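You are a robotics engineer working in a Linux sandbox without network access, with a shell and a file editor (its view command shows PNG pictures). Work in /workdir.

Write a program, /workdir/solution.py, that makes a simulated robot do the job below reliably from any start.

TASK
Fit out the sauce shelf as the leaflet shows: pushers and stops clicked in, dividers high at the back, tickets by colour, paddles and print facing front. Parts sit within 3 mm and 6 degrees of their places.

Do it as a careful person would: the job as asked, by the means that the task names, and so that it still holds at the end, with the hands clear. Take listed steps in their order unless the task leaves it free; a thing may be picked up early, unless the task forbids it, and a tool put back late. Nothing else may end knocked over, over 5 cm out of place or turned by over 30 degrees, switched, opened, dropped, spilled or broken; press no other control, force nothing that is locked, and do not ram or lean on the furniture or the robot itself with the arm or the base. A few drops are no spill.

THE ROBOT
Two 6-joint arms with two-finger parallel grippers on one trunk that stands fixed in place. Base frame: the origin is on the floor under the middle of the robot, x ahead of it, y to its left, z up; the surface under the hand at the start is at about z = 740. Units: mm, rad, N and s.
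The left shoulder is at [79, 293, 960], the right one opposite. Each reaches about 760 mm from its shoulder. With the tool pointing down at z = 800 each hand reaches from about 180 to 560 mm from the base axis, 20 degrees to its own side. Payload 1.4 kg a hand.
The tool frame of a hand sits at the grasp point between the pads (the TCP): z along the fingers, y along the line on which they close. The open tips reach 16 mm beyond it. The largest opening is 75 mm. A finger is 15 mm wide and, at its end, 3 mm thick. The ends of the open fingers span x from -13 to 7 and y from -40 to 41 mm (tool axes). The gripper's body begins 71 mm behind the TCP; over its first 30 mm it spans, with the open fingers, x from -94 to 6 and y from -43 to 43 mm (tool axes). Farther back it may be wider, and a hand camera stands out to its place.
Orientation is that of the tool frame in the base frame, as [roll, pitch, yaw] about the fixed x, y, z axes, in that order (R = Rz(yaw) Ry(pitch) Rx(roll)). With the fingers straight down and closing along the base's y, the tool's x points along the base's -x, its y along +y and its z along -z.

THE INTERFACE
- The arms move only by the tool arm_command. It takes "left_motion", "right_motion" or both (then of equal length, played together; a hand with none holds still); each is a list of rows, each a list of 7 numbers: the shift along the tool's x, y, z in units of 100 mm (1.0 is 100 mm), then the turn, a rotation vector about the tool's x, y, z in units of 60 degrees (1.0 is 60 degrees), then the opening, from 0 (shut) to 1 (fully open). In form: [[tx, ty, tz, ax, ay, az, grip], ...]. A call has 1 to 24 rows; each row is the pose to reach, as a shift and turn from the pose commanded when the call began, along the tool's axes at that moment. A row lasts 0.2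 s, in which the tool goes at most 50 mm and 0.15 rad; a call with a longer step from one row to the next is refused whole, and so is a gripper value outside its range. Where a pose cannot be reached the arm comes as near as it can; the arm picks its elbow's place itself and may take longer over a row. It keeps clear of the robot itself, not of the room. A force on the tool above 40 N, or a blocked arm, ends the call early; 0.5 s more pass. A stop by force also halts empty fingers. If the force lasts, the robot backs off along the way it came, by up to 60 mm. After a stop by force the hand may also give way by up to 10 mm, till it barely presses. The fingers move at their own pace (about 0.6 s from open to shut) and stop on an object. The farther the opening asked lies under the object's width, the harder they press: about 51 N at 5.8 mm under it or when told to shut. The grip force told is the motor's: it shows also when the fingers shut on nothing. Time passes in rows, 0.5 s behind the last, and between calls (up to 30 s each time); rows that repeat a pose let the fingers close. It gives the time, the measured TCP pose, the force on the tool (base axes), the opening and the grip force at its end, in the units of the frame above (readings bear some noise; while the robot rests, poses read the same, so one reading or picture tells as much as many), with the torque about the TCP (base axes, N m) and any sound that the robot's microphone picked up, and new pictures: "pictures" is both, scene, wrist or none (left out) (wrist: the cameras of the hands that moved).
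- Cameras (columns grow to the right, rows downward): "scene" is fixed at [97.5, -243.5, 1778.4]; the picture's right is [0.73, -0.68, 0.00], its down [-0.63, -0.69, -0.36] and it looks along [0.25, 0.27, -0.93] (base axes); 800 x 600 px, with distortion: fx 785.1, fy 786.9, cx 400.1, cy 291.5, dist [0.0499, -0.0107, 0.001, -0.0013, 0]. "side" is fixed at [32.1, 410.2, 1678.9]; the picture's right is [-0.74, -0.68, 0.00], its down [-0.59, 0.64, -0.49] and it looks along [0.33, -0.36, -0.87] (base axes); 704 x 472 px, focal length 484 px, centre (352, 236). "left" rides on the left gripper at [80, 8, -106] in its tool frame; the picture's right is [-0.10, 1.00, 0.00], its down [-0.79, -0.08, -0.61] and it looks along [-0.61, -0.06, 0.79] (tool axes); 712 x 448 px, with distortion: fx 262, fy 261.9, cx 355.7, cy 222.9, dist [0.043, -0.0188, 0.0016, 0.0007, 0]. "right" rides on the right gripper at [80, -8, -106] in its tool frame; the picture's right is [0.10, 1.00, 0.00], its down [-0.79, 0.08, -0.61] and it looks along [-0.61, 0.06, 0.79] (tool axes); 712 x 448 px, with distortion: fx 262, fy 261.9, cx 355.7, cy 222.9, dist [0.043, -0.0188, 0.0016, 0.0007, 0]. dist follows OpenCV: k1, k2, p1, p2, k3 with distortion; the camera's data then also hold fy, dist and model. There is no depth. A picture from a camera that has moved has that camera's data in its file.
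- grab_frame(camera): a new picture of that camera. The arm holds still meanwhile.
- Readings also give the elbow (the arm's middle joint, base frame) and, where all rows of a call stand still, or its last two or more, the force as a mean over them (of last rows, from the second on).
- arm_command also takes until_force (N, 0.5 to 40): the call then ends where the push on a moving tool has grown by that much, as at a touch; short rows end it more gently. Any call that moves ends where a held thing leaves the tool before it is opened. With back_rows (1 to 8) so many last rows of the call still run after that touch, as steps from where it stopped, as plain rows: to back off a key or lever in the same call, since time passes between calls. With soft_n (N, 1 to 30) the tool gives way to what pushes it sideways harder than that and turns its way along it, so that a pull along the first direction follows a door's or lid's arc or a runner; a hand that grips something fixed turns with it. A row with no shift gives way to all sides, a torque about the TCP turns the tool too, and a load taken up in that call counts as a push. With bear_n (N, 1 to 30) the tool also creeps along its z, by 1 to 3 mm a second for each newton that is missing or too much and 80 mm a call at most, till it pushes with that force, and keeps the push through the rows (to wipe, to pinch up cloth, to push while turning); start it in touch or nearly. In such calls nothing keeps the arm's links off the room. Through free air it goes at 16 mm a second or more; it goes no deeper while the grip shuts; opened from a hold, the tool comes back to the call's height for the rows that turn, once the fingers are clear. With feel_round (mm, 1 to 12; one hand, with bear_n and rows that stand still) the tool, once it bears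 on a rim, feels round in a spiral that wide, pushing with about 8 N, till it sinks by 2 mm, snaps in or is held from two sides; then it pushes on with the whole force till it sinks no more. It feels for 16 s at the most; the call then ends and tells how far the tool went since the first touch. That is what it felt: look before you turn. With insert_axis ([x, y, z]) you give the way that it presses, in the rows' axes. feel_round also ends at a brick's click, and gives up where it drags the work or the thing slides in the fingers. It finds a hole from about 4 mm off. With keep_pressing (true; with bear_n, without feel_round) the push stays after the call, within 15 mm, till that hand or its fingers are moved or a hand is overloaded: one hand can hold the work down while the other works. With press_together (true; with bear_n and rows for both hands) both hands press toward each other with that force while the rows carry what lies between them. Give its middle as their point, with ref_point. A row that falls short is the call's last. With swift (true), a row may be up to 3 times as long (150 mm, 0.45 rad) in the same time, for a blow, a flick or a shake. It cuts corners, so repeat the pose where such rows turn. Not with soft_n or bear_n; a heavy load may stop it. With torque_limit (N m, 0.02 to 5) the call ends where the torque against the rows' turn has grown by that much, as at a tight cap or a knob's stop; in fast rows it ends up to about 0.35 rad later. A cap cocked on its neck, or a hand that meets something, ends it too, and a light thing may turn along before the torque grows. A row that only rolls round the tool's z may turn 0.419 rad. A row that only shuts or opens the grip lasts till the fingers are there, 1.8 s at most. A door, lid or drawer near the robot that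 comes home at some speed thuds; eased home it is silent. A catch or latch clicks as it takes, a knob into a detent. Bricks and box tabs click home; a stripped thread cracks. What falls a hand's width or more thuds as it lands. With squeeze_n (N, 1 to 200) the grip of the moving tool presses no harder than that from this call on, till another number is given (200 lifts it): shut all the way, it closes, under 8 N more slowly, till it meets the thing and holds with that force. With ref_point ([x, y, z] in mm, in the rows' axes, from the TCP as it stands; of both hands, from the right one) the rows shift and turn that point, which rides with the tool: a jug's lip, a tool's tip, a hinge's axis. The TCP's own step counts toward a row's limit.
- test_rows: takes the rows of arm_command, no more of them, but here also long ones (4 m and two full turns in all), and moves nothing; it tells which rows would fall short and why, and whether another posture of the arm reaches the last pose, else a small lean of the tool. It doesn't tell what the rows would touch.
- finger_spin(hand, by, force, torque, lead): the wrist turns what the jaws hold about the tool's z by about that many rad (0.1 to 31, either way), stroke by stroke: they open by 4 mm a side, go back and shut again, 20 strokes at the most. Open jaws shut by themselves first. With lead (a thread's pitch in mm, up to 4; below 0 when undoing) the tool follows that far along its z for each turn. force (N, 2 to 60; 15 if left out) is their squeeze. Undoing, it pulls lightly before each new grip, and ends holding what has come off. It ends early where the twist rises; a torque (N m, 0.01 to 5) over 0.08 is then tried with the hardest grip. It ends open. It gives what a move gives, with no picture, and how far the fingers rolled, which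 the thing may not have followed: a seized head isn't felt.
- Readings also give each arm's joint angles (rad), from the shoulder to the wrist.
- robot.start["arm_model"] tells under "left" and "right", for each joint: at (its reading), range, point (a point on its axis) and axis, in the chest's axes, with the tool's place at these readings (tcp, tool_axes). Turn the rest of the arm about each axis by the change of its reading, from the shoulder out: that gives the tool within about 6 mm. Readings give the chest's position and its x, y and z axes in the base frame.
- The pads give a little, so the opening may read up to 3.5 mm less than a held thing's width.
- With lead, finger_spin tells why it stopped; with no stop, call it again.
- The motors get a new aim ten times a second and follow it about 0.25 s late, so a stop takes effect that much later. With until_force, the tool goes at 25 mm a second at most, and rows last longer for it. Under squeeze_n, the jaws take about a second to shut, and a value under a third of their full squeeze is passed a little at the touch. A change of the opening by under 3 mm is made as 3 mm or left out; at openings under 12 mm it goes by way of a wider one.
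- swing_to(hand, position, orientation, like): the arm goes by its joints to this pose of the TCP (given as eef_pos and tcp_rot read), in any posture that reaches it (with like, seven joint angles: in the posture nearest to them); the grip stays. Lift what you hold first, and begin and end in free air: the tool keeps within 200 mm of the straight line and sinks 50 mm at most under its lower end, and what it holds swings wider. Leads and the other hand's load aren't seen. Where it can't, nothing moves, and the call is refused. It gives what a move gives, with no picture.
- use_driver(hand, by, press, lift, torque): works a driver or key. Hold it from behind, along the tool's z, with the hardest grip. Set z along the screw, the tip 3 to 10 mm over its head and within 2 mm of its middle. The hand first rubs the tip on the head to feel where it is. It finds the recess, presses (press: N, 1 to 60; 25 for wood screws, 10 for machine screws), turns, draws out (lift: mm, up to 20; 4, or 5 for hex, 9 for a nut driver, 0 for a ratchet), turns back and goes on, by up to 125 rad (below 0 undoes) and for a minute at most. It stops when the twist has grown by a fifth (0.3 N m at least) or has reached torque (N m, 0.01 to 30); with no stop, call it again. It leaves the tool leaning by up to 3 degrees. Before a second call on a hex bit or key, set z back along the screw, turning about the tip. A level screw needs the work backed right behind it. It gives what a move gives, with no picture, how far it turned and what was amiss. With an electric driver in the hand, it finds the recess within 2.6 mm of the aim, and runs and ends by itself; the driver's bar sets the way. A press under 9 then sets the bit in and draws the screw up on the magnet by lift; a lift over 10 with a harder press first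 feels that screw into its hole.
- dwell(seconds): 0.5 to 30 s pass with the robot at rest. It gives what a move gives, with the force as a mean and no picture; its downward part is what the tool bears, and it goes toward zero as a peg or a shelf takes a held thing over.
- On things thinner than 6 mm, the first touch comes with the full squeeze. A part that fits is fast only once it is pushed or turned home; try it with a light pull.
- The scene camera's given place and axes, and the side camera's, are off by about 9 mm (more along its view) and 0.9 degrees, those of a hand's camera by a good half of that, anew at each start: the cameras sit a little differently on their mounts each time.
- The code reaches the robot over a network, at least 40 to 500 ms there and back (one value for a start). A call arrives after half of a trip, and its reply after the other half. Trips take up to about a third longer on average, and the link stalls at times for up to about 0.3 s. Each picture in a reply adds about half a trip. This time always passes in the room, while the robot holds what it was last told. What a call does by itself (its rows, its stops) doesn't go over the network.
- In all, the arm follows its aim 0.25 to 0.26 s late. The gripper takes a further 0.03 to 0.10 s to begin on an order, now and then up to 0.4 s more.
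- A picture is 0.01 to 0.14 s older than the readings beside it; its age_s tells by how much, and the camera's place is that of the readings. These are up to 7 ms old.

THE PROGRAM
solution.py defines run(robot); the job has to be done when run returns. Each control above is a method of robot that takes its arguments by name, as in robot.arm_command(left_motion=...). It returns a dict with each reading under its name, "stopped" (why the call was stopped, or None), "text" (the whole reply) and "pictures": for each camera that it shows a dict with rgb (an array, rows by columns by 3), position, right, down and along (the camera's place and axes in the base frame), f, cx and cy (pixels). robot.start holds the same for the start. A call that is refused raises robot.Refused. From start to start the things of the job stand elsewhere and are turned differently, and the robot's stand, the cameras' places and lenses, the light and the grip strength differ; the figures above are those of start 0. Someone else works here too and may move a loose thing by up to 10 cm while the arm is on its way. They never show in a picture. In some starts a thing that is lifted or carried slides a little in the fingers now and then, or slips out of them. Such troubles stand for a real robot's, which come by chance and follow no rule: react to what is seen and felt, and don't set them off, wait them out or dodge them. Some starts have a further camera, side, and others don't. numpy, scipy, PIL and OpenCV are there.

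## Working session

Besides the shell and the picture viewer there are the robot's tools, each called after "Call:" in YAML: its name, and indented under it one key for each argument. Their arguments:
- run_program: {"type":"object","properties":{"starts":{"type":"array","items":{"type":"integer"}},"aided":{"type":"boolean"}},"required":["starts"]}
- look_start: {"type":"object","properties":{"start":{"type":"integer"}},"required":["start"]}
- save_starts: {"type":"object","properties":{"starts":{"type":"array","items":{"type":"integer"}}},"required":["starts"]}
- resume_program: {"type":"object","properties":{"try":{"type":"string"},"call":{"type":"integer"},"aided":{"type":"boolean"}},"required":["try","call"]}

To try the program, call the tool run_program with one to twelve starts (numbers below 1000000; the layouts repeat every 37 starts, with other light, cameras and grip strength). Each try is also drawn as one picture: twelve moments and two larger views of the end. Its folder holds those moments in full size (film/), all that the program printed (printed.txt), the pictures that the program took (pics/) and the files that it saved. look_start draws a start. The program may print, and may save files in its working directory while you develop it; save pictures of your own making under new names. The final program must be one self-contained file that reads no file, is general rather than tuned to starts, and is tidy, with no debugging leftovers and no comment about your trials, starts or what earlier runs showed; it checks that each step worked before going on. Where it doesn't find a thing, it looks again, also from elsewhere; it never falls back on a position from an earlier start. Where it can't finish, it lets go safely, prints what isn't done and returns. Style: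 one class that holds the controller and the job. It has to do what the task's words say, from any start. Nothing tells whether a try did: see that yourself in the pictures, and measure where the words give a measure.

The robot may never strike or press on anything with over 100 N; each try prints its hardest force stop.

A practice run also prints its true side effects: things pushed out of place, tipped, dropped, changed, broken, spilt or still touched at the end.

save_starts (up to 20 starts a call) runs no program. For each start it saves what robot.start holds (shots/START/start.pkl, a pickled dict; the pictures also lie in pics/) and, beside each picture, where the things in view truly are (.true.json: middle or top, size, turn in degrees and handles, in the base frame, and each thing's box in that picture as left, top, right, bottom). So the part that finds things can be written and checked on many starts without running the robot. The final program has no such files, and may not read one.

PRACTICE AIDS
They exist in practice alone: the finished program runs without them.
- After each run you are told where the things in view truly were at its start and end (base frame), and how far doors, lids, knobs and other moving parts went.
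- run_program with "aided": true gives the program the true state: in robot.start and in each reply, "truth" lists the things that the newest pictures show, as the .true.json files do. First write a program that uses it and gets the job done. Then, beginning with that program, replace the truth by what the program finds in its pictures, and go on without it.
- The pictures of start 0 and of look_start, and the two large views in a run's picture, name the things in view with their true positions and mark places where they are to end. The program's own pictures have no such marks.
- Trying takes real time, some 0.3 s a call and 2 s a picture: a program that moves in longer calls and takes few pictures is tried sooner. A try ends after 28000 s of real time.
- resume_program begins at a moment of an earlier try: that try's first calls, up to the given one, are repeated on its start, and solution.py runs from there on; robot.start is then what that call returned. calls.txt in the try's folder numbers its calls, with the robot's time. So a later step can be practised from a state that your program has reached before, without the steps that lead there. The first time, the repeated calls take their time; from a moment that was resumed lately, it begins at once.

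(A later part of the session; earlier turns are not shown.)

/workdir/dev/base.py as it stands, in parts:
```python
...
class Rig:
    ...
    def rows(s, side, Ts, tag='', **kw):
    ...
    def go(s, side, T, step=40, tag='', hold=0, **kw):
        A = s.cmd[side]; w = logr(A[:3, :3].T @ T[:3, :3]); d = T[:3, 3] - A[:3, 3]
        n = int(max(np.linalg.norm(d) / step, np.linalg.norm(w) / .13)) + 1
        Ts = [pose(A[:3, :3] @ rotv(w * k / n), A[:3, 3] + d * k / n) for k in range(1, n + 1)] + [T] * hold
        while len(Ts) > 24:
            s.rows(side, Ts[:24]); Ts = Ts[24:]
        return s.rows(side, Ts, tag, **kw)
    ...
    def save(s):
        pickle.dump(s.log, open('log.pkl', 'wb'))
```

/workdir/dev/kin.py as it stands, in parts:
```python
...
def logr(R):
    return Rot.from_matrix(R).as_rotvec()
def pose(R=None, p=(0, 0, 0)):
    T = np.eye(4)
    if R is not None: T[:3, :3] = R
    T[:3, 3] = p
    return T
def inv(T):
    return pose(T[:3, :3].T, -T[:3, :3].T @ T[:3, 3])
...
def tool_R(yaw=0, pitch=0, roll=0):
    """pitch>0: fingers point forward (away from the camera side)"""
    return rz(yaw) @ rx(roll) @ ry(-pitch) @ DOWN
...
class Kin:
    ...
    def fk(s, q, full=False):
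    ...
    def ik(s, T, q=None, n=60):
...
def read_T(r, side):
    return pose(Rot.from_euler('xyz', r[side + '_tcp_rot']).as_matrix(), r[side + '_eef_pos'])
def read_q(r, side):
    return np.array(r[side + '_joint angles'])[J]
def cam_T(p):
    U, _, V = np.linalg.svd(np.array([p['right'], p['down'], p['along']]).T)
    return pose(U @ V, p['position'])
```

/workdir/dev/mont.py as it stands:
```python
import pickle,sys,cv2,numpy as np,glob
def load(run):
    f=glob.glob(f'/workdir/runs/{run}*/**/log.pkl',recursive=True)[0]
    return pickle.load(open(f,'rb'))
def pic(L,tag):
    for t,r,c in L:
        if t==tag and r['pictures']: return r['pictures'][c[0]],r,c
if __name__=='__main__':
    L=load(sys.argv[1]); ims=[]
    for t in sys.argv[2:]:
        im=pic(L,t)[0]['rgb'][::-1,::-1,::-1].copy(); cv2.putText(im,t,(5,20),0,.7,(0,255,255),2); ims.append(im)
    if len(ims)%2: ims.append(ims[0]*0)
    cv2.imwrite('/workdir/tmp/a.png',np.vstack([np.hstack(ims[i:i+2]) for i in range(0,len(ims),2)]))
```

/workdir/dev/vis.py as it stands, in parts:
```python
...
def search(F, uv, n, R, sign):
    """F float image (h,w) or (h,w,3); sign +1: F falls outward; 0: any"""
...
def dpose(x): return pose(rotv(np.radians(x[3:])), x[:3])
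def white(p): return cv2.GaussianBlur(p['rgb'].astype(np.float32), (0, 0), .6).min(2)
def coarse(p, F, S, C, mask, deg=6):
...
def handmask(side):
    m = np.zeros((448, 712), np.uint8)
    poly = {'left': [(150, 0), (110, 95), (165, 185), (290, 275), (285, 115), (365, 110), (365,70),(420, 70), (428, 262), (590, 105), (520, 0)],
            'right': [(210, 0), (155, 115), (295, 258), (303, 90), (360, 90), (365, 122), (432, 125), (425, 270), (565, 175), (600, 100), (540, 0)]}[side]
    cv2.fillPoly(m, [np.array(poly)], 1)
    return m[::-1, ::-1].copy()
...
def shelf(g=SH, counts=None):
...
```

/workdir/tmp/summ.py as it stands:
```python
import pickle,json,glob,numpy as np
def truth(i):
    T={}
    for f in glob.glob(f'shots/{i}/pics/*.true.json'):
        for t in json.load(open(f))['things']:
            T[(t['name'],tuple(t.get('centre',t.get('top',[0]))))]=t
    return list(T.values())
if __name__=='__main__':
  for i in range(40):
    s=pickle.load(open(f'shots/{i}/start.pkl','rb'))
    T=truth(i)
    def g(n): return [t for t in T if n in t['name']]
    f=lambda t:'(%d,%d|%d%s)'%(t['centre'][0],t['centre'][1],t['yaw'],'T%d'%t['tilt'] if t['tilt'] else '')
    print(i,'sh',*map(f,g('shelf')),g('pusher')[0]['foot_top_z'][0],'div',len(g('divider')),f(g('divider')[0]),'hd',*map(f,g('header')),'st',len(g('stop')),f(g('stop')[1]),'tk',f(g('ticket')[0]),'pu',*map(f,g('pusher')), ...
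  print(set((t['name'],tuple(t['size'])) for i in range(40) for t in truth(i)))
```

Call:
run_program:
  starts: [0]
  aided: true

```text
start 0: the program ran to its end; ended at 73 s after 59 calls; force stops 0; side effects: none; picture: runs/008_start0/film.png
truly, at the start (base frame, mm): lane divider middle [400.0, 281.0, 775.0], turned -90.0 degrees; lane divider middle [400.0, 323.0, 775.0], turned -90.0 degrees; lane divider middle [400.0, 365.0, 775.0], turned -90.0 degrees; lane divider middle [400.0, 407.0, 775.0], turned -90.0 degrees; marinara ticket middle [465.0, -283.0, 758.0], turned -90.0 degrees; pesto ticket middle [525.0, -283.0, 758.0], turned -90.0 degrees; alfredo ticket middle [405.0, -283.0, 758.0], turned -90.0 degrees; header sign middle [400.0, 453.0, 800.0], turned 0.0 degrees; pusher middle [302.0, -149.0, 769.0], turned -97.0 degrees; front stop middle [405.0, -187.0, 766.0], turned -90.0 degrees; pusher middle [259.0, -238.0, 769.0], turned -63.0 degrees; front stop middle [465.0, -187.0, 766.0], turned -90.0 degrees; pusher middle [307.0, -332.0, 759.0], turned -147.0 degrees; front stop middle [525.0, -187.0, 766.0], turned -90.0 degrees; sauce shelf middle [410.0, 60.0, 752.0], turned -90.0 degrees; punch carrier middle [445.0, -685.0, 751.0], turned -90.0 degrees
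truly, at the end (base frame, mm): lane divider middle [400.0, 281.0, 775.0], turned -90.0 degrees; lane divider middle [400.0, 323.0, 775.0], turned -90.0 degrees; lane divider middle [400.0, 365.0, 775.0], turned -90.0 degrees; lane divider middle [400.0, 407.0, 775.0], turned -90.0 degrees; marinara ticket middle [465.0, -283.0, 758.0], turned -90.0 degrees; pesto ticket middle [525.0, -283.0, 758.0], turned -90.0 degrees; alfredo ticket middle [405.0, -283.0, 758.0], turned -90.0 degrees; header sign middle [400.0, 453.0, 800.0], turned 0.0 degrees; pusher middle [302.0, -149.0, 769.0], turned -97.0 degrees; front stop middle [405.0, -187.0, 766.0], turned -90.0 degrees; pusher middle [259.0, -238.0, 769.0], turned -63.0 degrees; front stop middle [465.0, -187.0, 766.0], turned -90.0 degrees; pusher middle [307.0, -332.0, 759.0], turned -147.0 degrees; front stop middle [525.0, -187.0, 766.0], turned -90.0 degrees; sauce shelf middle [410.0, 60.0, 752.0], turned -90.0 degrees; sealed dip cup middle [285.0, 598.0, 760.0], turned -90.0 degrees
1.  5.  9. 19.  2. -1.] [ 504.   -132.8   689.17] False
10 [566.9, -111.3, 752.8] [-2.8, -1.6, 9.2] [0.02, -0.07, -0.01] [ 1.  5.  7. 15.  2. -1.] [ 528.24 -124.14  710.18] False
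5 [567.7, -111.1, 754.2] [-1.2, -1.2, 4.8] [0.0, -0.05, 0.04] [-1.  3.  7. 15.  3.  0.] [ 551.4  -115.91  733.48] False
2 [568.4, -110.9, 754.7] [1.5, 1.4, 2.6] [-0.02, -0.01, -0.02] [ 1.  1.  7. 14.  3. -1.] [ 564.7  -111.22  748.53] False
2 [404.3, 17.0, 768.3] [3.0, 2.1, 3.3] [0.0, -0.02, -0.03] [-2. -1.  2. -2.  2. -0.] [402.21  15.68 761.57] False
5 [404.0, 17.0, 767.8] [1.4, 0.4, 4.2] [0.01, -0.04, 0.06] [-2. -3.  6. -5.  3. -0.] [400.14  12.24 751.99] False
10 [404.3, 16.4, 767.0] [0.6, 1.8, 9.1] [0.02, -0.03, -0.02] [-2. -1.  7. -7.  5. -0.] [396.34   6.21 736.23] False
15 [404.5, 16.0, 766.0] [-0.1, -0.5, 13.6] [-0.02, -0.07, -0.02] [-2.  1.  6. -5.  5. -0.] [392.09  -0.18 720.74] False
20 [403.8, 16.3, 765.3] [1.7, 1.7, 20.2] [-0.06, 0.07, 0.06] [-1.  2.  6. -7.  7. -0.] [387.42  -6.94 705.53] False
15 [403.9, 16.4, 766.0] [2.3, 2.1, 15.4] [-0.02, 0.06, 0.05] [-1.  1.  6. -7.  7. -0.] [392.09  -0.18 720.74] False
10 [404.0, 16.9, 766.8] [2.7, 1.4, 10.4] [0.09, 0.01, 0.0] [-1. -1.  6. -5.  5. -0.] [396.34   6.21 736.23] False
5 [403.8, 17.3, 767.7] [2.9, 1.5, 5.8] [0.0, 0.08, 0.03] [-1.  1.  0. -2.  3. -0.] [400.14  12.24 751.99] False
2 [404.1, 17.3, 768.2] [3.5, 1.9, 4.1] [0.09, 0.01, -0.01] [-2. -1. -1.  0.  2. -0.] [402.21  15.68 761.57] False
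2 [400.1, 18.2, 762.8] [1.5, 0.8, 1.2] [0.02, -0.01, 0.02] [ 0. -1.  0.  4.  1.  2.] [394.23  13.09 754.6 ] False
5 [400.0, 17.4, 762.4] [1.4, 0.1, 4.8] [0.02, 0.03, 0.01] [-1.  1.  2.  4. -1. -0.] [384.11   4.68 742.57] False
10 [399.0, 17.4, 761.3] [-0.2, 0.1, 9.2] [0.0, -0.1, -0.01] [ 0.  1.  4.  2. -3. -1.] [366.63 -10.03 724.04] False
15 [397.6, 15.9, 759.9] [0.0, 1.3, 14.6] [-0.01, -0.16, -0.02] [ 0.  2.  5.  6. -5. -1.] [348.47 -25.5  707.51] False
20 [397.2, 15.0, 759.0] [-0.6, -2.9, 18.7] [0.13, -0.2, -0.01] [-1.  4.  4. 11. -5. -1.] [329.76 -41.59 693.05] False
15 [397.9, 15.8, 759.9] [0.3, -0.5, 14.2] [0.07, -0.09, -0.01] [ 0.  2.  5.  4. -3. -1.] [348.47 -25.5  707.51] False
10 [399.4, 16.9, 761.1] [-1.0, 0.2, 10.0] [0.05, -0.08, 0.02] [-1.  1.  5. -1. -1. -0.] [366.63 -10.03 724.04] False
5 [400.0, 17.4, 762.2] [-1.7, -1.1, 4.6] [0.0, -0.01, 0.0] [ 0.  1.  5. -3.  2. -0.] [384.11   4.68 742.57] False
2 [400.3, 17.7, 762.7] [-0.4, -0.6, 2.3] [0.03, -0.05, -0.01] [ 0. -1.  4. -3.  4. -0.] [394.23  13.09 754.6 ] False
```

```bash
cd /workdir && head -18 runs/008_start0/printed.txt | cut -c1-700
```

```text
-450 780 0 right hand would fall short: row 23, 24 (row 23: the arm would meet the robot's body; short by 7.0 mm and 0.0 rad; no clear postur
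-450 780 25 right hand would fall short: row 19, 20, 21, 22, 23, 24 (row 19: the arm would meet the robot's body; short by 8.0 mm and 0.0 rad;
-450 780 45 right hand would fall short: row 16, 17, 18, 19, 20, 21, 22, 23, 24 (row 16: the arm would meet the robot's body; short by 6.0 mm 
-450 830 25 right hand would fall short: row 21, 22, 23, 24 (row 21: the arm would meet the robot's body; short by 5.0 mm and 0.0 rad; no clea
-450 860 45 right hand would fall short: row 23, 24 (row 23: the arm would meet the robot's body; short by 8.0 mm and 0.0 rad; no clear postur
-450 900 45 every row is in reach
-150 780 0 right hand would fall short: row 23, 24 (row 23: the arm would meet the robot's body; short by 7.0 mm and 0.0 rad; no clear postur
-150 780 25 {'stopped': None, 'text': "right hand would fall short: row 6, 7, 8, 9, 10, 11, 12, 13, 14, 15, 16, 17, 18, 19, 20, 21, 22, 23, 24 (row 6: the arm would meet the robot's body; short by 9.0 mm and 0.0 rad; no clear posture reaches the last pose from here)", 'right hand would fall short': "row 6, 7, 8, 9, 10, 11, 12, 13, 14, 15, 16, 17, 18, 19, 20, 21, 22, 23, 24 (row 6: the arm would meet the robot's body; short by 9.0 mm and 0.0 rad; no clear posture reaches the last pose from here)", 'truth': [{'name': 'lane divider', 'centre': [400.0, 281.0, 775.0], 'size': [5.0, 208.0, 68.0], 'yaw': -90.0, 'tilt': 0, 'foot_top_z': [741.0, 809.0]}, {'name': 'lane divider', 'centre': [400.0, 323
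-150 780 45 right hand would fall short: row 4, 5, 6, 7, 8, 9, 10, 11, 12, 13, 14, 15, 16, 17, 18, 19, 20, 21, 22, 23, 24 (row 4: the arm woul
-150 830 25 right hand would fall short: row 21, 22, 23, 24 (row 21: the arm would meet the robot's body; short by 4.0 mm and 0.0 rad; no clea
-150 860 45 right hand would fall short: row 23, 24 (row 23: the arm would meet the robot's body; short by 7.0 mm and 0.0 rad; no clear postur
-150 900 45 every row is in reach
0 780 0 right hand would fall short: row 23, 24 (row 23: the arm would meet the robot's body; short by 7.0 mm and 0.0 rad; no clear postur
0 780 25 right hand would fall short: row 6, 7, 8, 9, 10, 11, 12, 13, 14, 15, 16, 17, 18, 19, 20, 21, 22, 23, 24 (row 6: the arm would meet
0 780 45 right hand would fall short: row 4, 5, 6, 7, 8, 9, 10, 11, 12, 13, 14, 15, 16, 17, 18, 19, 20, 21, 22, 23, 24 (row 4: the arm woul
0 830 25 right hand would fall short: row 21, 22, 23, 24 (row 21: the arm would meet the robot's body; short by 4.0 mm and 0.0 rad; no clea
0 860 45 right hand would fall short: row 23, 24 (row 23: the arm would meet the robot's body; short by 7.0 mm and 0.0 rad; no clear postur
0 900 45 every row is in reach
```

```bash
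cd /workdir && cat > dev/e6.py <<'E'
import re
def run(robot):
    g = Rig(robot); out = []
    P = lambda x, y, z, yaw=0, pitch=0, roll=0: pose(tool_R(yaw, pitch, roll), [x, y, z])
    def test(side, Ts):
        C = inv(g.cmd[side]); rows = []
        for T in Ts:
            D = C @ T
            rows.append([*map(float, D[:3, 3] / 100), *map(float, logr(D[:3, :3]) / (np.pi / 3)), 1])
        m = re.search(r'short: row (\d+)', robot.test_rows(**{side + '_motion': rows})['text'])
        return int(m.group(1)) - 1 if m else 24
    try:
        d = [t for t in robot.start['truth'] if t['name'] == 'header sign'][0]['centre']; cx, cy = d[0] + 10, d[1] - 393
        g.go('left', P(280, 440, 960)); g.go('right', P(330, -300, 900))
        if cx < 420:
            for z in (770, 800, 840, 860, 870, 880):
                out.append(str((z, [(y, 230 - 7 * test('right', [P(230 - 7 * k + 131.5, y + 8, z - 18, 0, 45) for k in range(24)])) for y in (-400, -300, -260, -230, -200, -170, -100, 0)])))
        rng = np.random.default_rng(1)
        for side, s in (('right', -1), ('left', 1)):
            K = g.kin[side]; Ts = []
            while len(Ts) < 18:
                yaw, pitch = rng.uniform(-30, 90) * -s, rng.uniform(-15, 35)
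                T = P(cx + rng.uniform(-90, 60), cy + rng.uniform(-100, 100), rng.uniform(850, 900), yaw, pitch, rng.uniform(-12, 12))
                q, e = K.ik(T)
                if e < 1 and q[2] > .35: Ts.append((yaw * -s, T))
            g.go(side, P(330, s * 150, 950))
            for k, (_, T) in enumerate(sorted(Ts, key=lambda t: t[0])): g.go(side, T, tag='cal', pictures='wrist')
            g.go(side, P(330, s * 150, 950)); g.go(side, P(270, s * 450, 960))
    except Exception as e:
        import traceback; traceback.print_exc(); print(repr(e))
    print(*out, sep='\n')
    g.save()
E
cat dev/kin.py dev/base.py dev/e6.py > solution.py
```

```text
(no output)
```

Call:
run_program:
  starts: [6,14]
  aided: true

```text
start 6: the program ran to its end; ended at 99 s after 92 calls; force stops 0; side effects: none; picture: runs/009_start6/film.png
truly, at the start (base frame, mm): lane divider middle [400.0, 231.0, 775.0], turned -90.0 degrees; lane divider middle [400.0, 273.0, 775.0], turned -90.0 degrees; lane divider middle [400.0, 315.0, 775.0], turned -90.0 degrees; lane divider middle [400.0, 357.0, 775.0], turned -90.0 degrees; marinara ticket middle [465.0, -333.0, 758.0], turned -90.0 degrees; pesto ticket middle [525.0, -333.0, 758.0], turned -90.0 degrees; alfredo ticket middle [405.0, -333.0, 758.0], turned -90.0 degrees; header sign middle [400.0, 403.0, 800.0], turned 0.0 degrees; pusher middle [330.0, -209.0, 769.0], turned -90.0 degrees; front stop middle [405.0, -237.0, 766.0], turned -90.0 degrees; pusher middle [241.0, -276.0, 769.0], turned -105.0 degrees; front stop middle [465.0, -237.0, 766.0], turned -90.0 degrees; pusher middle [248.0, -380.0, 769.0], turned -110.0 degrees; front stop middle [525.0, -237.0, 766.0], turned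 -90.0 degrees; sauce shelf middle [410.0, 10.0, 752.0], turned -90.0 degrees; punch carrier middle [445.0, -735.0, 751.0], turned -90.0 degrees
truly, at the end (base frame, mm): lane divider middle [400.0, 231.0, 775.0], turned -90.0 degrees; lane divider middle [400.0, 273.0, 775.0], turned -90.0 degrees; lane divider middle [400.0, 315.0, 775.0], turned -90.0 degrees; lane divider middle [400.0, 357.0, 775.0], turned -90.0 degrees; marinara ticket middle [465.0, -333.0, 758.0], turned -90.0 degrees; pesto ticket middle [525.0, -333.0, 758.0], turned -90.0 degrees; alfredo ticket middle [405.0, -333.0, 758.0], turned -90.0 degrees; header sign middle [400.0, 403.0, 800.0], turned 0.0 degrees; pusher middle [330.0, -209.0, 769.0], turned -90.0 degrees; front stop middle [405.0, -237.0, 766.0], turned -90.0 degrees; pusher middle [241.0, -276.0, 769.0], turned -105.0 degrees; front stop middle [465.0, -237.0, 766.0], turned -90.0 degrees; pusher middle [248.0, -380.0, 769.0], turned -110.0 degrees; front stop middle [525.0, -237.0, 766.0], turned -90.0 degrees; sealed dip cup middle [285.0, 548.0, 760.0], turned -90.0 degrees; frozen spinach stromboli middle [425.0, 548.0, 756.0], turned -93.0 degrees
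(770, [(-400, 167), (-300, 167), (-260, 167), (-230, 167), (-200, 167), (-170, 167), (-100, 167), (0, 167)])
(800, [(-400, 188), (-300, 188), (-260, 188), (-230, 188), (-200, 188), (-170, 188), (-100, 188), (0, 188)])
(840, [(-400, 188), (-300, 188), (-260, 188), (-230, 188), (-200, 188), (-170, 188), (-100, 188), (0, 188)])
(860, [(-400, 188), (-300, 188), (-260, 188), (-230, 188), (-200, 188), (-170, 188), (-100, 188), (0, 188)])
(870, [(-400, 111), (-300, 125), (-260, 125), (-230, 125), (-200, 118), (-170, 62), (-100, 62), (0, 62)])
(880, [(-400, 104), (-300, 125), (-260, 125), (-230, 118), (-200, 111), (-170, 62), (-100, 62), (0, 62)])

start 14: the program ran to its end; ended at 69 s after 44 calls; force stops 0; side effects: none; picture: runs/009_start14/film.png
truly, at the start (base frame, mm): lane divider middle [450.0, 181.0, 775.0], turned -90.0 degrees; lane divider middle [450.0, 223.0, 775.0], turned -90.0 degrees; lane divider middle [450.0, 265.0, 775.0], turned -90.0 degrees; lane divider middle [450.0, 307.0, 775.0], turned -90.0 degrees; marinara ticket middle [515.0, -383.0, 758.0], turned -90.0 degrees; pesto ticket middle [575.0, -383.0, 758.0], turned -90.0 degrees; alfredo ticket middle [455.0, -383.0, 758.0], turned -90.0 degrees; header sign middle [450.0, 353.0, 800.0], turned 0.0 degrees; pusher middle [332.0, -239.0, 769.0], turned -93.0 degrees; front stop middle [455.0, -287.0, 766.0], turned -90.0 degrees; pusher middle [376.0, -326.0, 769.0], turned -92.0 degrees; front stop middle [515.0, -287.0, 766.0], turned -90.0 degrees; pusher middle [319.0, -422.0, 769.0], turned -79.0 degrees; front stop middle [575.0, -287.0, 766.0], turned -90.0 degrees; sealed dip cup middle [335.0, 498.0, 760.0], turned -90.0 degrees; frozen spinach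 stromboli middle [475.0, 498.0, 756.0], turned -93.0 degrees
truly, at the end (base frame, mm): lane divider middle [450.0, 181.0, 775.0], turned -90.0 degrees; lane divider middle [450.0, 223.0, 775.0], turned -90.0 degrees; lane divider middle [450.0, 265.0, 775.0], turned -90.0 degrees; lane divider middle [450.0, 307.0, 775.0], turned -90.0 degrees; marinara ticket middle [515.0, -383.0, 758.0], turned -90.0 degrees; pesto ticket middle [575.0, -383.0, 758.0], turned -90.0 degrees; alfredo ticket middle [455.0, -383.0, 758.0], turned -90.0 degrees; header sign middle [450.0, 353.0, 800.0], turned 0.0 degrees; pusher middle [332.0, -239.0, 769.0], turned -93.0 degrees; front stop middle [455.0, -287.0, 766.0], turned -90.0 degrees; pusher middle [376.0, -326.0, 769.0], turned -92.0 degrees; front stop middle [515.0, -287.0, 766.0], turned -90.0 degrees; pusher middle [319.0, -422.0, 769.0], turned -79.0 degrees; front stop middle [575.0, -287.0, 766.0], turned -90.0 degrees; sealed dip cup middle [335.0, 498.0, 760.0], turned -90.0 degrees; frozen spinach stromboli middle [475.0, 498.0, 756.0], turned -93.0 degrees
```

```bash
cd /workdir && cat > tmp/t10.py <<'E'
import sys,os; sys.path.insert(0,'dev')
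from vis import *
from scipy.optimize import least_squares
S=shelf()
if not os.path.exists('tmp/cal.pkl'):
  out={}
  for run,c0 in (('009_start6',(410,10)),('009_start14',(460,-40))):
    L=load(run); W=pose(None,[*c0,740])
    for t,r,c in L[1:]:
        if t!='cal': continue
        p=r['pictures'][c[0]]; C,q,sd=coarse(p,white(p),S,inv(W)@cam_T(p),handmask(c[0]),8)
        out.setdefault((run,c[0]),[]).append((W@C,q,read_T(r,c[0]),read_q(r,c[0]),cam_T(p),c[1]))
  pickle.dump(out,open('tmp/cal.pkl','wb'))
out=pickle.load(open('tmp/cal.pkl','rb')); st=pickle.load(open('shots/0/start.pkl','rb'))
def grav(K,q):
    T,Jm,P=K.fk(q,True); A=Jm[3:].T
    M=[((P[1]+P[2])/2,1.4,2),((P[2]+P[3])/2,.9,3),((P[3]+P[4])/2,.45,4),(T[:3,:3]@[-44,0,-160]+T[:3,3],.4,5),(T[:3,:3]@[-40,0,-95]+T[:3,3],.7,6)]
    return np.array([sum(np.cross(p-P[j],[0,0,-9.81e-3*m])@A[j] for p,m,n in M if j<n) for j in range(6)])
for (run,side),D in out.items():
    K=Kin(st,side); print(run,side,np.round([d[1] for d in D],1)); D=[d for d in D if d[1]>.75]
    Q=[K.ik(d[2],d[3])[0] for d in D]; G=[grav(K,q) for q in Q]; X=inv(D[0][2])@D[0][4]
    SL=[np.clip((K.ik(d[5],q)[0]-q)/np.array([4.5,15,11,10,6,6])*1e3,-1,1) for d,q in zip(D,Q)]
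    for name,sig in (('off',[30]*6+[5]*3+[.7]*3+[1e-3]*6+[1e-3]*6+[1e-3]*3),('+grav',[30]*6+[5]*3+[.7]*3+[5]*6+[1e-3]*6+[3]*3),('+base',[30]*6+[5]*3+[.7]*3+[5]*6+[5]*3+[1]*3+[3]*3)):
        def res(x):
            o=[]
            for d,q,g,s in zip(D,Q,G,SL):
                C=dpose(x[18:24])@K.fk(q+(x[:6]+x[12:18]*g+s*np.r_[x[24],0,0,0,x[25:27]])*1e-3)@X@dpose(x[6:12]); E=inv(C@inv(X))@d[0]@inv(X); o+=[*E[:3,3],*np.degrees(logr(E[:3,:3]))*4]
            return np.r_[o,x/sig*.5]
        r=least_squares(res,np.zeros(27),loss='soft_l1'); e=r.fun[:-27].reshape(-1,6)/[1,1,1,4,4,4]
        print(name,e.std(0),np.round(r.x,1) if name!='off' else '')
E
time python3 tmp/t10.py | tr -s ' '
```

```text
009_start6 right [1. 1. 1. 1. 1. 1. 1. 0.9 0.9 1. 1. 1. 1. 1. 1. 0.9 1. 1. ]
off [1.16 0.76 1.05 0.22 0.38 0.21] 
+grav [1.21 0.43 0.97 0.17 0.28 0.21] [-12.5 -20.7 10.6 -19.2 -32.3 3.7 -1. -1.1 -6. -0.4 0.3 0.3 -0. 1.5 2.8 11.9 4.6 -0.1 -0. -0. -0. 0. -0. -0. -0.8 -2.6 -0.4]
+base [1. 0.43 0.58 0.16 0.26 0.17] [-18.3 -6.1 8.9 -8.5 -42.9 8. -0.9 -0.8 -5.8 -0.3 0.2 0.3 -0. 0.8 -0.1 13.6 2.9 0.1 6.5 -10. -4.8 -0.4 -0.6 0.5 -1. -2.5 -0.9]
009_start6 left [1. 1. 0.9 1. 0.9 1. 1. 0.9 0.9 1. 1. 0.9 0.9 0.9 1. 1. 1. 1. ]
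off [1.45 1.93 1.54 0.29 0.45 0.17] 
+grav [1.21 1.64 0.95 0.35 0.34 0.16] [-17.5 61. -66. 57.6 30.5 40.7 -4.8 -0.8 0.4 0.1 -0.3 -0.4 0. -2.2 5.7 16.3 11.3 -0.1 0. 0. 0. -0. 0. -0. -1.5 -1. -1. ]
+base [0.77 0.78 0.65 0.15 0.29 0.14] [-11.1 5.4 -4.7 58.9 23.5 62.8 -5.9 -1.9 0.5 -0.1 0.2 -0.1 -0. 0.2 0.2 16.4 12.6 -0. 8.9 6.8 -4.4 0.1 -0. -1. -2.7 -1.4 -1.4]
009_start14 right [1. 1. 1. 1. 1. 1. 0.9 0.9 0.9 1. 1. 1. 1. 1. 1. 1. 1. 1. ]
off [1.08 1.44 0.96 0.21 0.21 0.15] 
+grav [0.82 1. 0.58 0.16 0.13 0.15] [ -6.3 35.4 -36.2 18.5 8.1 21.7 1.9 2.6 1.5 -0.5 0.2 0.3 -0. -1.4 4.3 7.4 0.2 -0.3 0. -0. 0. -0. 0. 0. -3.1 -2.2 -1.3]
+base [0.52 0.49 0.4 0.1 0.1 0.09] [-17.7 4.9 5.6 27.5 0.5 31.2 2.3 2.1 1.7 -0.5 0.1 0.3 -0. 0.3 -1.4 10.6 2.5 0. 11.9 -5.8 -7.3 -0.1 -0.7 1.2 -2.6 -2.9 -1.4]
009_start14 left [1. 1. 1. 0.9 1. 1. 1. 1. 1. 1. 0.9 1. 1. 1. 1. 1. 1. 1. ]
off [1.67 3.24 1.65 0.3 0.24 0.17] 
+grav [1.49 3.14 1.57 0.29 0.26 0.17] [-28.2 57.8 -75.4 101.9 -5.7 -44.8 -1.5 3.1 14. -0.1 -0.7 0. -0. -1.3 4. 3.7 -0.6 -0.1 0. 0. 0. -0. 0. -0. -1.3 -3.2 -0.9]
+base [1.12 2.32 1.32 0.11 0.16 0.13] [-23.2 -23.9 -11.1 125.7 -14.5 -18.5 -1.7 0.9 13. -0.2 -0.2 0.2 0. 2. -3. 8.9 0.5 0.1 20.6 6.7 -15.5 -0. -0.5 -1.5 -1.2 -3.2 -0.8]
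real	2m53.779s
user	2m53.274s
sys	0m0.424s
```

```bash
cd /workdir && python3 - <<'E'
s=open('tmp/t10.py').read()
i=s.index("    for name,sig in")
s=s[:i]+'''    z=1e-3
    for name,sig in (('tool',[30]*6+[6]*3+[2]*3+[z,2,2,10,10,z]+[8]*3+[1]*3+[3]*3+[z]*6),('gain',[30]*6+[6]*3+[.5]*3+[z,2,2,10,10,z]+[8]*3+[1]*3+[3]*3+[15]*6),('gain-nobase',[30]*6+[6]*3+[.5]*3+[z,2,2,10,10,z]+[z]*6+[3]*3+[15]*6)):
        def res(x):
            o=[]
            for d,q,g,s in zip(D,Q,G,SL):
                C=dpose(x[18:24])@pose(None,[0,0,-900])@K.fk(q+(x[:6]+x[12:18]*g+s*np.r_[x[24],0,0,0,x[25:27]]+x[27:]*(q-[0,.5,1.5,.8,1.57,0]))*1e-3)@X@dpose(x[6:12]); C=pose(None,[0,0,900])@C; E=inv(C@inv(X))@d[0]@inv(X); o+=[*E[:3,3],*np.degrees(logr(E[:3,:3]))*4]
            return np.r_[o,x/sig*.5]
        r=least_squares(res,np.zeros(33),loss='soft_l1',max_nfev=12); e=r.fun[:-33].reshape(-1,6)/[1,1,1,4,4,4]
        print(name,e.std(0),np.median(np.abs(e),0)*1.5,np.round(r.x,1) if name=='gain' else '')
'''
s=s.replace("print(run,side,np.round([d[1] for d in D],1));","")
open('tmp/t10.py','w').write(s)
E
export OMP_NUM_THREADS=1; time python3 tmp/t10.py | tr -s ' '
```

```text
tool [1.04 0.42 0.53 0.19 0.24 0.17] [0.98 0.39 0.54 0.17 0.14 0.14] 
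gain [1.01 0.41 0.48 0.16 0.23 0.16] [1.04 0.51 0.57 0.11 0.15 0.15] [ -1. -1.1 -7.3 12.7 -48.4 7.3 -0.7 -1. -5.6 -0.4 0.2 0.3 -0. 1. -1.1 5.9 2.8 0. 0.3 -4.7 -8.7 -0.5 -0.8 -0.2 -0.8 -1.8 -1.5 -7.9 3.9
 5. -11.7 -9.9 0.7]
gain-nobase [1.13 0.5 1.03 0.16 0.25 0.2 ] [0.9 0.58 0.89 0.14 0.13 0.19] 
tool [0.77 0.74 0.64 0.15 0.28 0.14] [0.84 0.66 0.53 0.17 0.2 0.12] 
gain [0.69 0.77 0.59 0.13 0.27 0.15] [0.76 0.63 0.53 0.13 0.18 0.16] [ -2.5 16.3 0.9 61.7 22.6 72.6 -4.6 -2.5 0.8 -0.2 -0.3 0.3 -0. -0.6 -0.5 10.9 2.7 -0. 10.6 4. -3.7 0. -0.3 -0.7 -2.2 -0.3 -1.4 -4.2 -0.5
 -6.6 -11.3 -15.7 0.9]
gain-nobase [1.16 1.83 1.05 0.35 0.37 0.21] [1.01 0.86 0.94 0.41 0.5 0.2 ] 
tool [0.51 0.47 0.4 0.1 0.09 0.09] [0.22 0.33 0.39 0.09 0.08 0.1 ] 
gain [0.49 0.46 0.37 0.1 0.08 0.09] [0.27 0.35 0.3 0.08 0.08 0.11] [-0.7 12.7 -7.8 40.5 -0. 33.4 2.3 2. 1.8 -0.6 0.1 0.2 -0. -0.1 -0.7 7.2 2.1 0. 5.5 -3.2 -9.6 0. -1. 0.4 -2.6 -2.5 -1.4 -2.6 8.6 3.6 -4.2 -7.2 -0.2]
gain-nobase [0.81 0.79 0.47 0.16 0.12 0.17] [0.93 0.56 0.5 0.15 0.07 0.22] 
tool [3.06 4.6 2.15 0.33 0.24 0.2 ] [1.16 2.41 2.21 0.18 0.22 0.13] 
gain [2.85 4.41 2.08 0.3 0.25 0.21] [0.99 2.27 2.18 0.19 0.28 0.19] [-2.9 0.3 1.4 6.1 -2.9 -0.7 2.7 5.7 7.4 0.3 -1.2 1.3 -0. -0.4 6.9 2. -1. -0. 11. 5.3 10.1 1.5 2. 0.1 -1.9 1.9 -1.2 -3.3 -0.3 -3.1 3. 2.2 -1.8]
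gain-nobase [2.65 4.08 2.26 0.84 0.26 0.39] [4.94 2.6 2.75 1.3 0.34 0.38] 
real	0m32.557s
user	0m32.343s
sys	0m0.087s
```

```bash
cd /workdir && cat > tmp/t11.py <<'E'
import sys,os; sys.path.insert(0,'dev')
from vis import *
exec(open('tmp/t10.py').read().split("for (run,side),D in")[0].split("pickle.dump(out,open('tmp/cal.pkl','wb'))")[1])
KP=np.array([80,80,80,10,10,10.])
R=pickle.load(open('tmp/r5.pkl','rb')); K=Kin(st,'right'); A=[]
for t,c,Tm,Tv,q,qc,qm,f,tt in R:
    if Tv is not None: A.append(np.r_[qc-qm,K.ik(Tv,qm)[0]-qm]*1e3)
A=np.array(A); print('g',-grav(K,R[0][6]))
for j in range(6):
    o=np.argsort(A[:,j]); print(j,[ '%.1f:%.1f(%.1f)'%(a[:,j].mean(),a[:,6+j].mean(),a[:,6+j].std()) for a in np.array_split(A[o],7)])
for (run,side),D in out.items():
    K=Kin(st,side)
    Q=[K.ik(d[2],d[3])[0] for d in D]; X=inv(D[0][2])@D[0][4]
    SL=np.array([(K.ik(d[5],q)[0]-q) for d,q in zip(D,Q)]); print(np.abs(SL).max(0)*1e3)
    TA=[-grav(K,q)+KP*s for q,s in zip(Q,SL)]
    for t0 in (.05,.15,.4):
        sig=np.array([40]*6+[6]*3+[.5]*3+[2,2,2,10,10,10]+[8]*3+[1]*3+[4]*6); x=np.zeros(30)
        def res(x):
            o=[]
            for d,q,g in zip(D,Q,TA):
                C=pose(None,[0,0,900])@dpose(x[18:24])@pose(None,[0,0,-900])@K.fk(q+(x[:6]-x[12:18]*g-x[24:]*np.tanh(g/[.4,.4,.4,t0,t0,t0]))*1e-3)@X@dpose(x[6:12]); E=inv(C@inv(X))@d[0]@inv(X); o+=[*E[:3,3],*np.degrees(logr(E[:3,:3]))*4]
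            return np.r_[o,x/sig*.5]
        for it in range(3):
            r=res(x); Jm=np.array([(res(x+d*.01)-r)/.01 for d in np.eye(30)]).T; x=x-np.linalg.lstsq(Jm,r,rcond=None)[0]
        e=res(x)[:-30].reshape(-1,6)/[1,1,1,4,4,4]
        print(t0,e.std(0),np.round(x[12:],1) if t0==.15 else '')
E
export OMP_NUM_THREADS=1; time python3 tmp/t11.py | tr -s ' '
```

```text
g [-0. -9.62 -5.01 -0.56 0.17 0. ]
0 ['-4.9:4.5(0.6)', '-2.1:3.0(1.5)', '-0.2:2.2(1.3)', '1.0:1.6(1.4)', '1.8:-0.2(1.3)', '2.2:-0.4(0.9)', '3.8:-0.4(0.6)']
1 ['-17.5:2.5(0.6)', '-9.1:2.2(0.5)', '-3.3:2.6(0.8)', '0.1:2.1(0.8)', '3.8:2.0(0.5)', '9.1:1.6(0.9)', '13.3:1.4(0.7)']
2 ['-10.6:-1.5(1.1)', '-7.6:-1.4(1.1)', '-4.9:-1.4(0.8)', '-1.3:-1.0(0.7)', '3.6:-1.4(0.9)', '8.6:-1.4(1.0)', '13.1:-1.4(1.2)']
3 ['-14.4:-1.6(1.5)', '-8.4:-0.9(1.1)', '-4.8:-0.7(0.8)', '-1.2:-1.1(1.1)', '0.8:-1.3(1.3)', '3.8:-1.0(0.9)', '6.0:-0.7(0.6)']
4 ['-1.8:1.1(0.8)', '1.4:1.4(0.8)', '3.3:0.8(0.5)', '4.2:1.6(0.4)', '4.9:1.7(0.5)', '6.0:1.1(1.1)', '8.9:1.2(0.8)']
5 ['-8.0:0.8(1.1)', '-4.3:0.8(1.1)', '-0.6:0.5(1.0)', '1.7:0.3(0.7)', '2.6:0.2(1.1)', '3.4:-0.3(0.9)', '5.2:-0.1(0.7)']
[ 5.54 26.2 30.87 17.92 14.07 11.31]
0.05 [0.76 0.46 0.45 0.17 0.21 0.16] 
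0.15 [0.77 0.47 0.45 0.17 0.21 0.16] [ 0.9 1.5 0.3 12. 15.1 2. 1.1 -3.2 -3.6 -0.2 -0.8 -0.1 1.1 -0.1 0.1 1.1 1.1 1.1]
0.4 [0.78 0.47 0.45 0.17 0.21 0.16] 
[ 8.47 24.72 16.98 19.55 12.63 18.35]
0.05 [0.74 0.61 0.57 0.16 0.22 0.14] 
0.15 [0.74 0.61 0.57 0.16 0.22 0.14] [ 1.7 0.6 -0.6 21.2 6.5 0.9 10.8 4.7 -3. -0.2 -0.5 -0.8 2.5 0.1 -0. -1.3 4. 2. ]
0.4 [0.72 0.61 0.56 0.16 0.23 0.14] 
[ 5.91 24.99 23.87 16.37 9.34 9.47]
0.05 [0.41 0.51 0.3 0.09 0.07 0.08] 
0.15 [0.41 0.5 0.3 0.1 0.07 0.08] [ 0.6 1. 0.4 5.9 6.6 2.3 5.7 -2.2 -5.9 0.1 -1.1 0.4 3.1 0. -0. 1.8 3.9 2.3]
0.4 [0.41 0.48 0.3 0.11 0.07 0.08] 
[ 9.27 25.88 28.68 54.97 12.84 10.45]
0.05 [1.02 2.13 1.29 0.17 0.19 0.13] 
0.15 [1.05 2.16 1.29 0.17 0.17 0.13] [-4.3 1.3 -0. 10.7 -4.3 2.5 13.2 7.9 -8.2 -0.7 -1.4 -0.8 4.6 0.2 -0.5 -3.1 8.9 1.8]
0.4 [1.06 2.23 1.31 0.16 0.16 0.14] 
real	0m7.398s
user	0m7.145s
sys	0m0.094s
```

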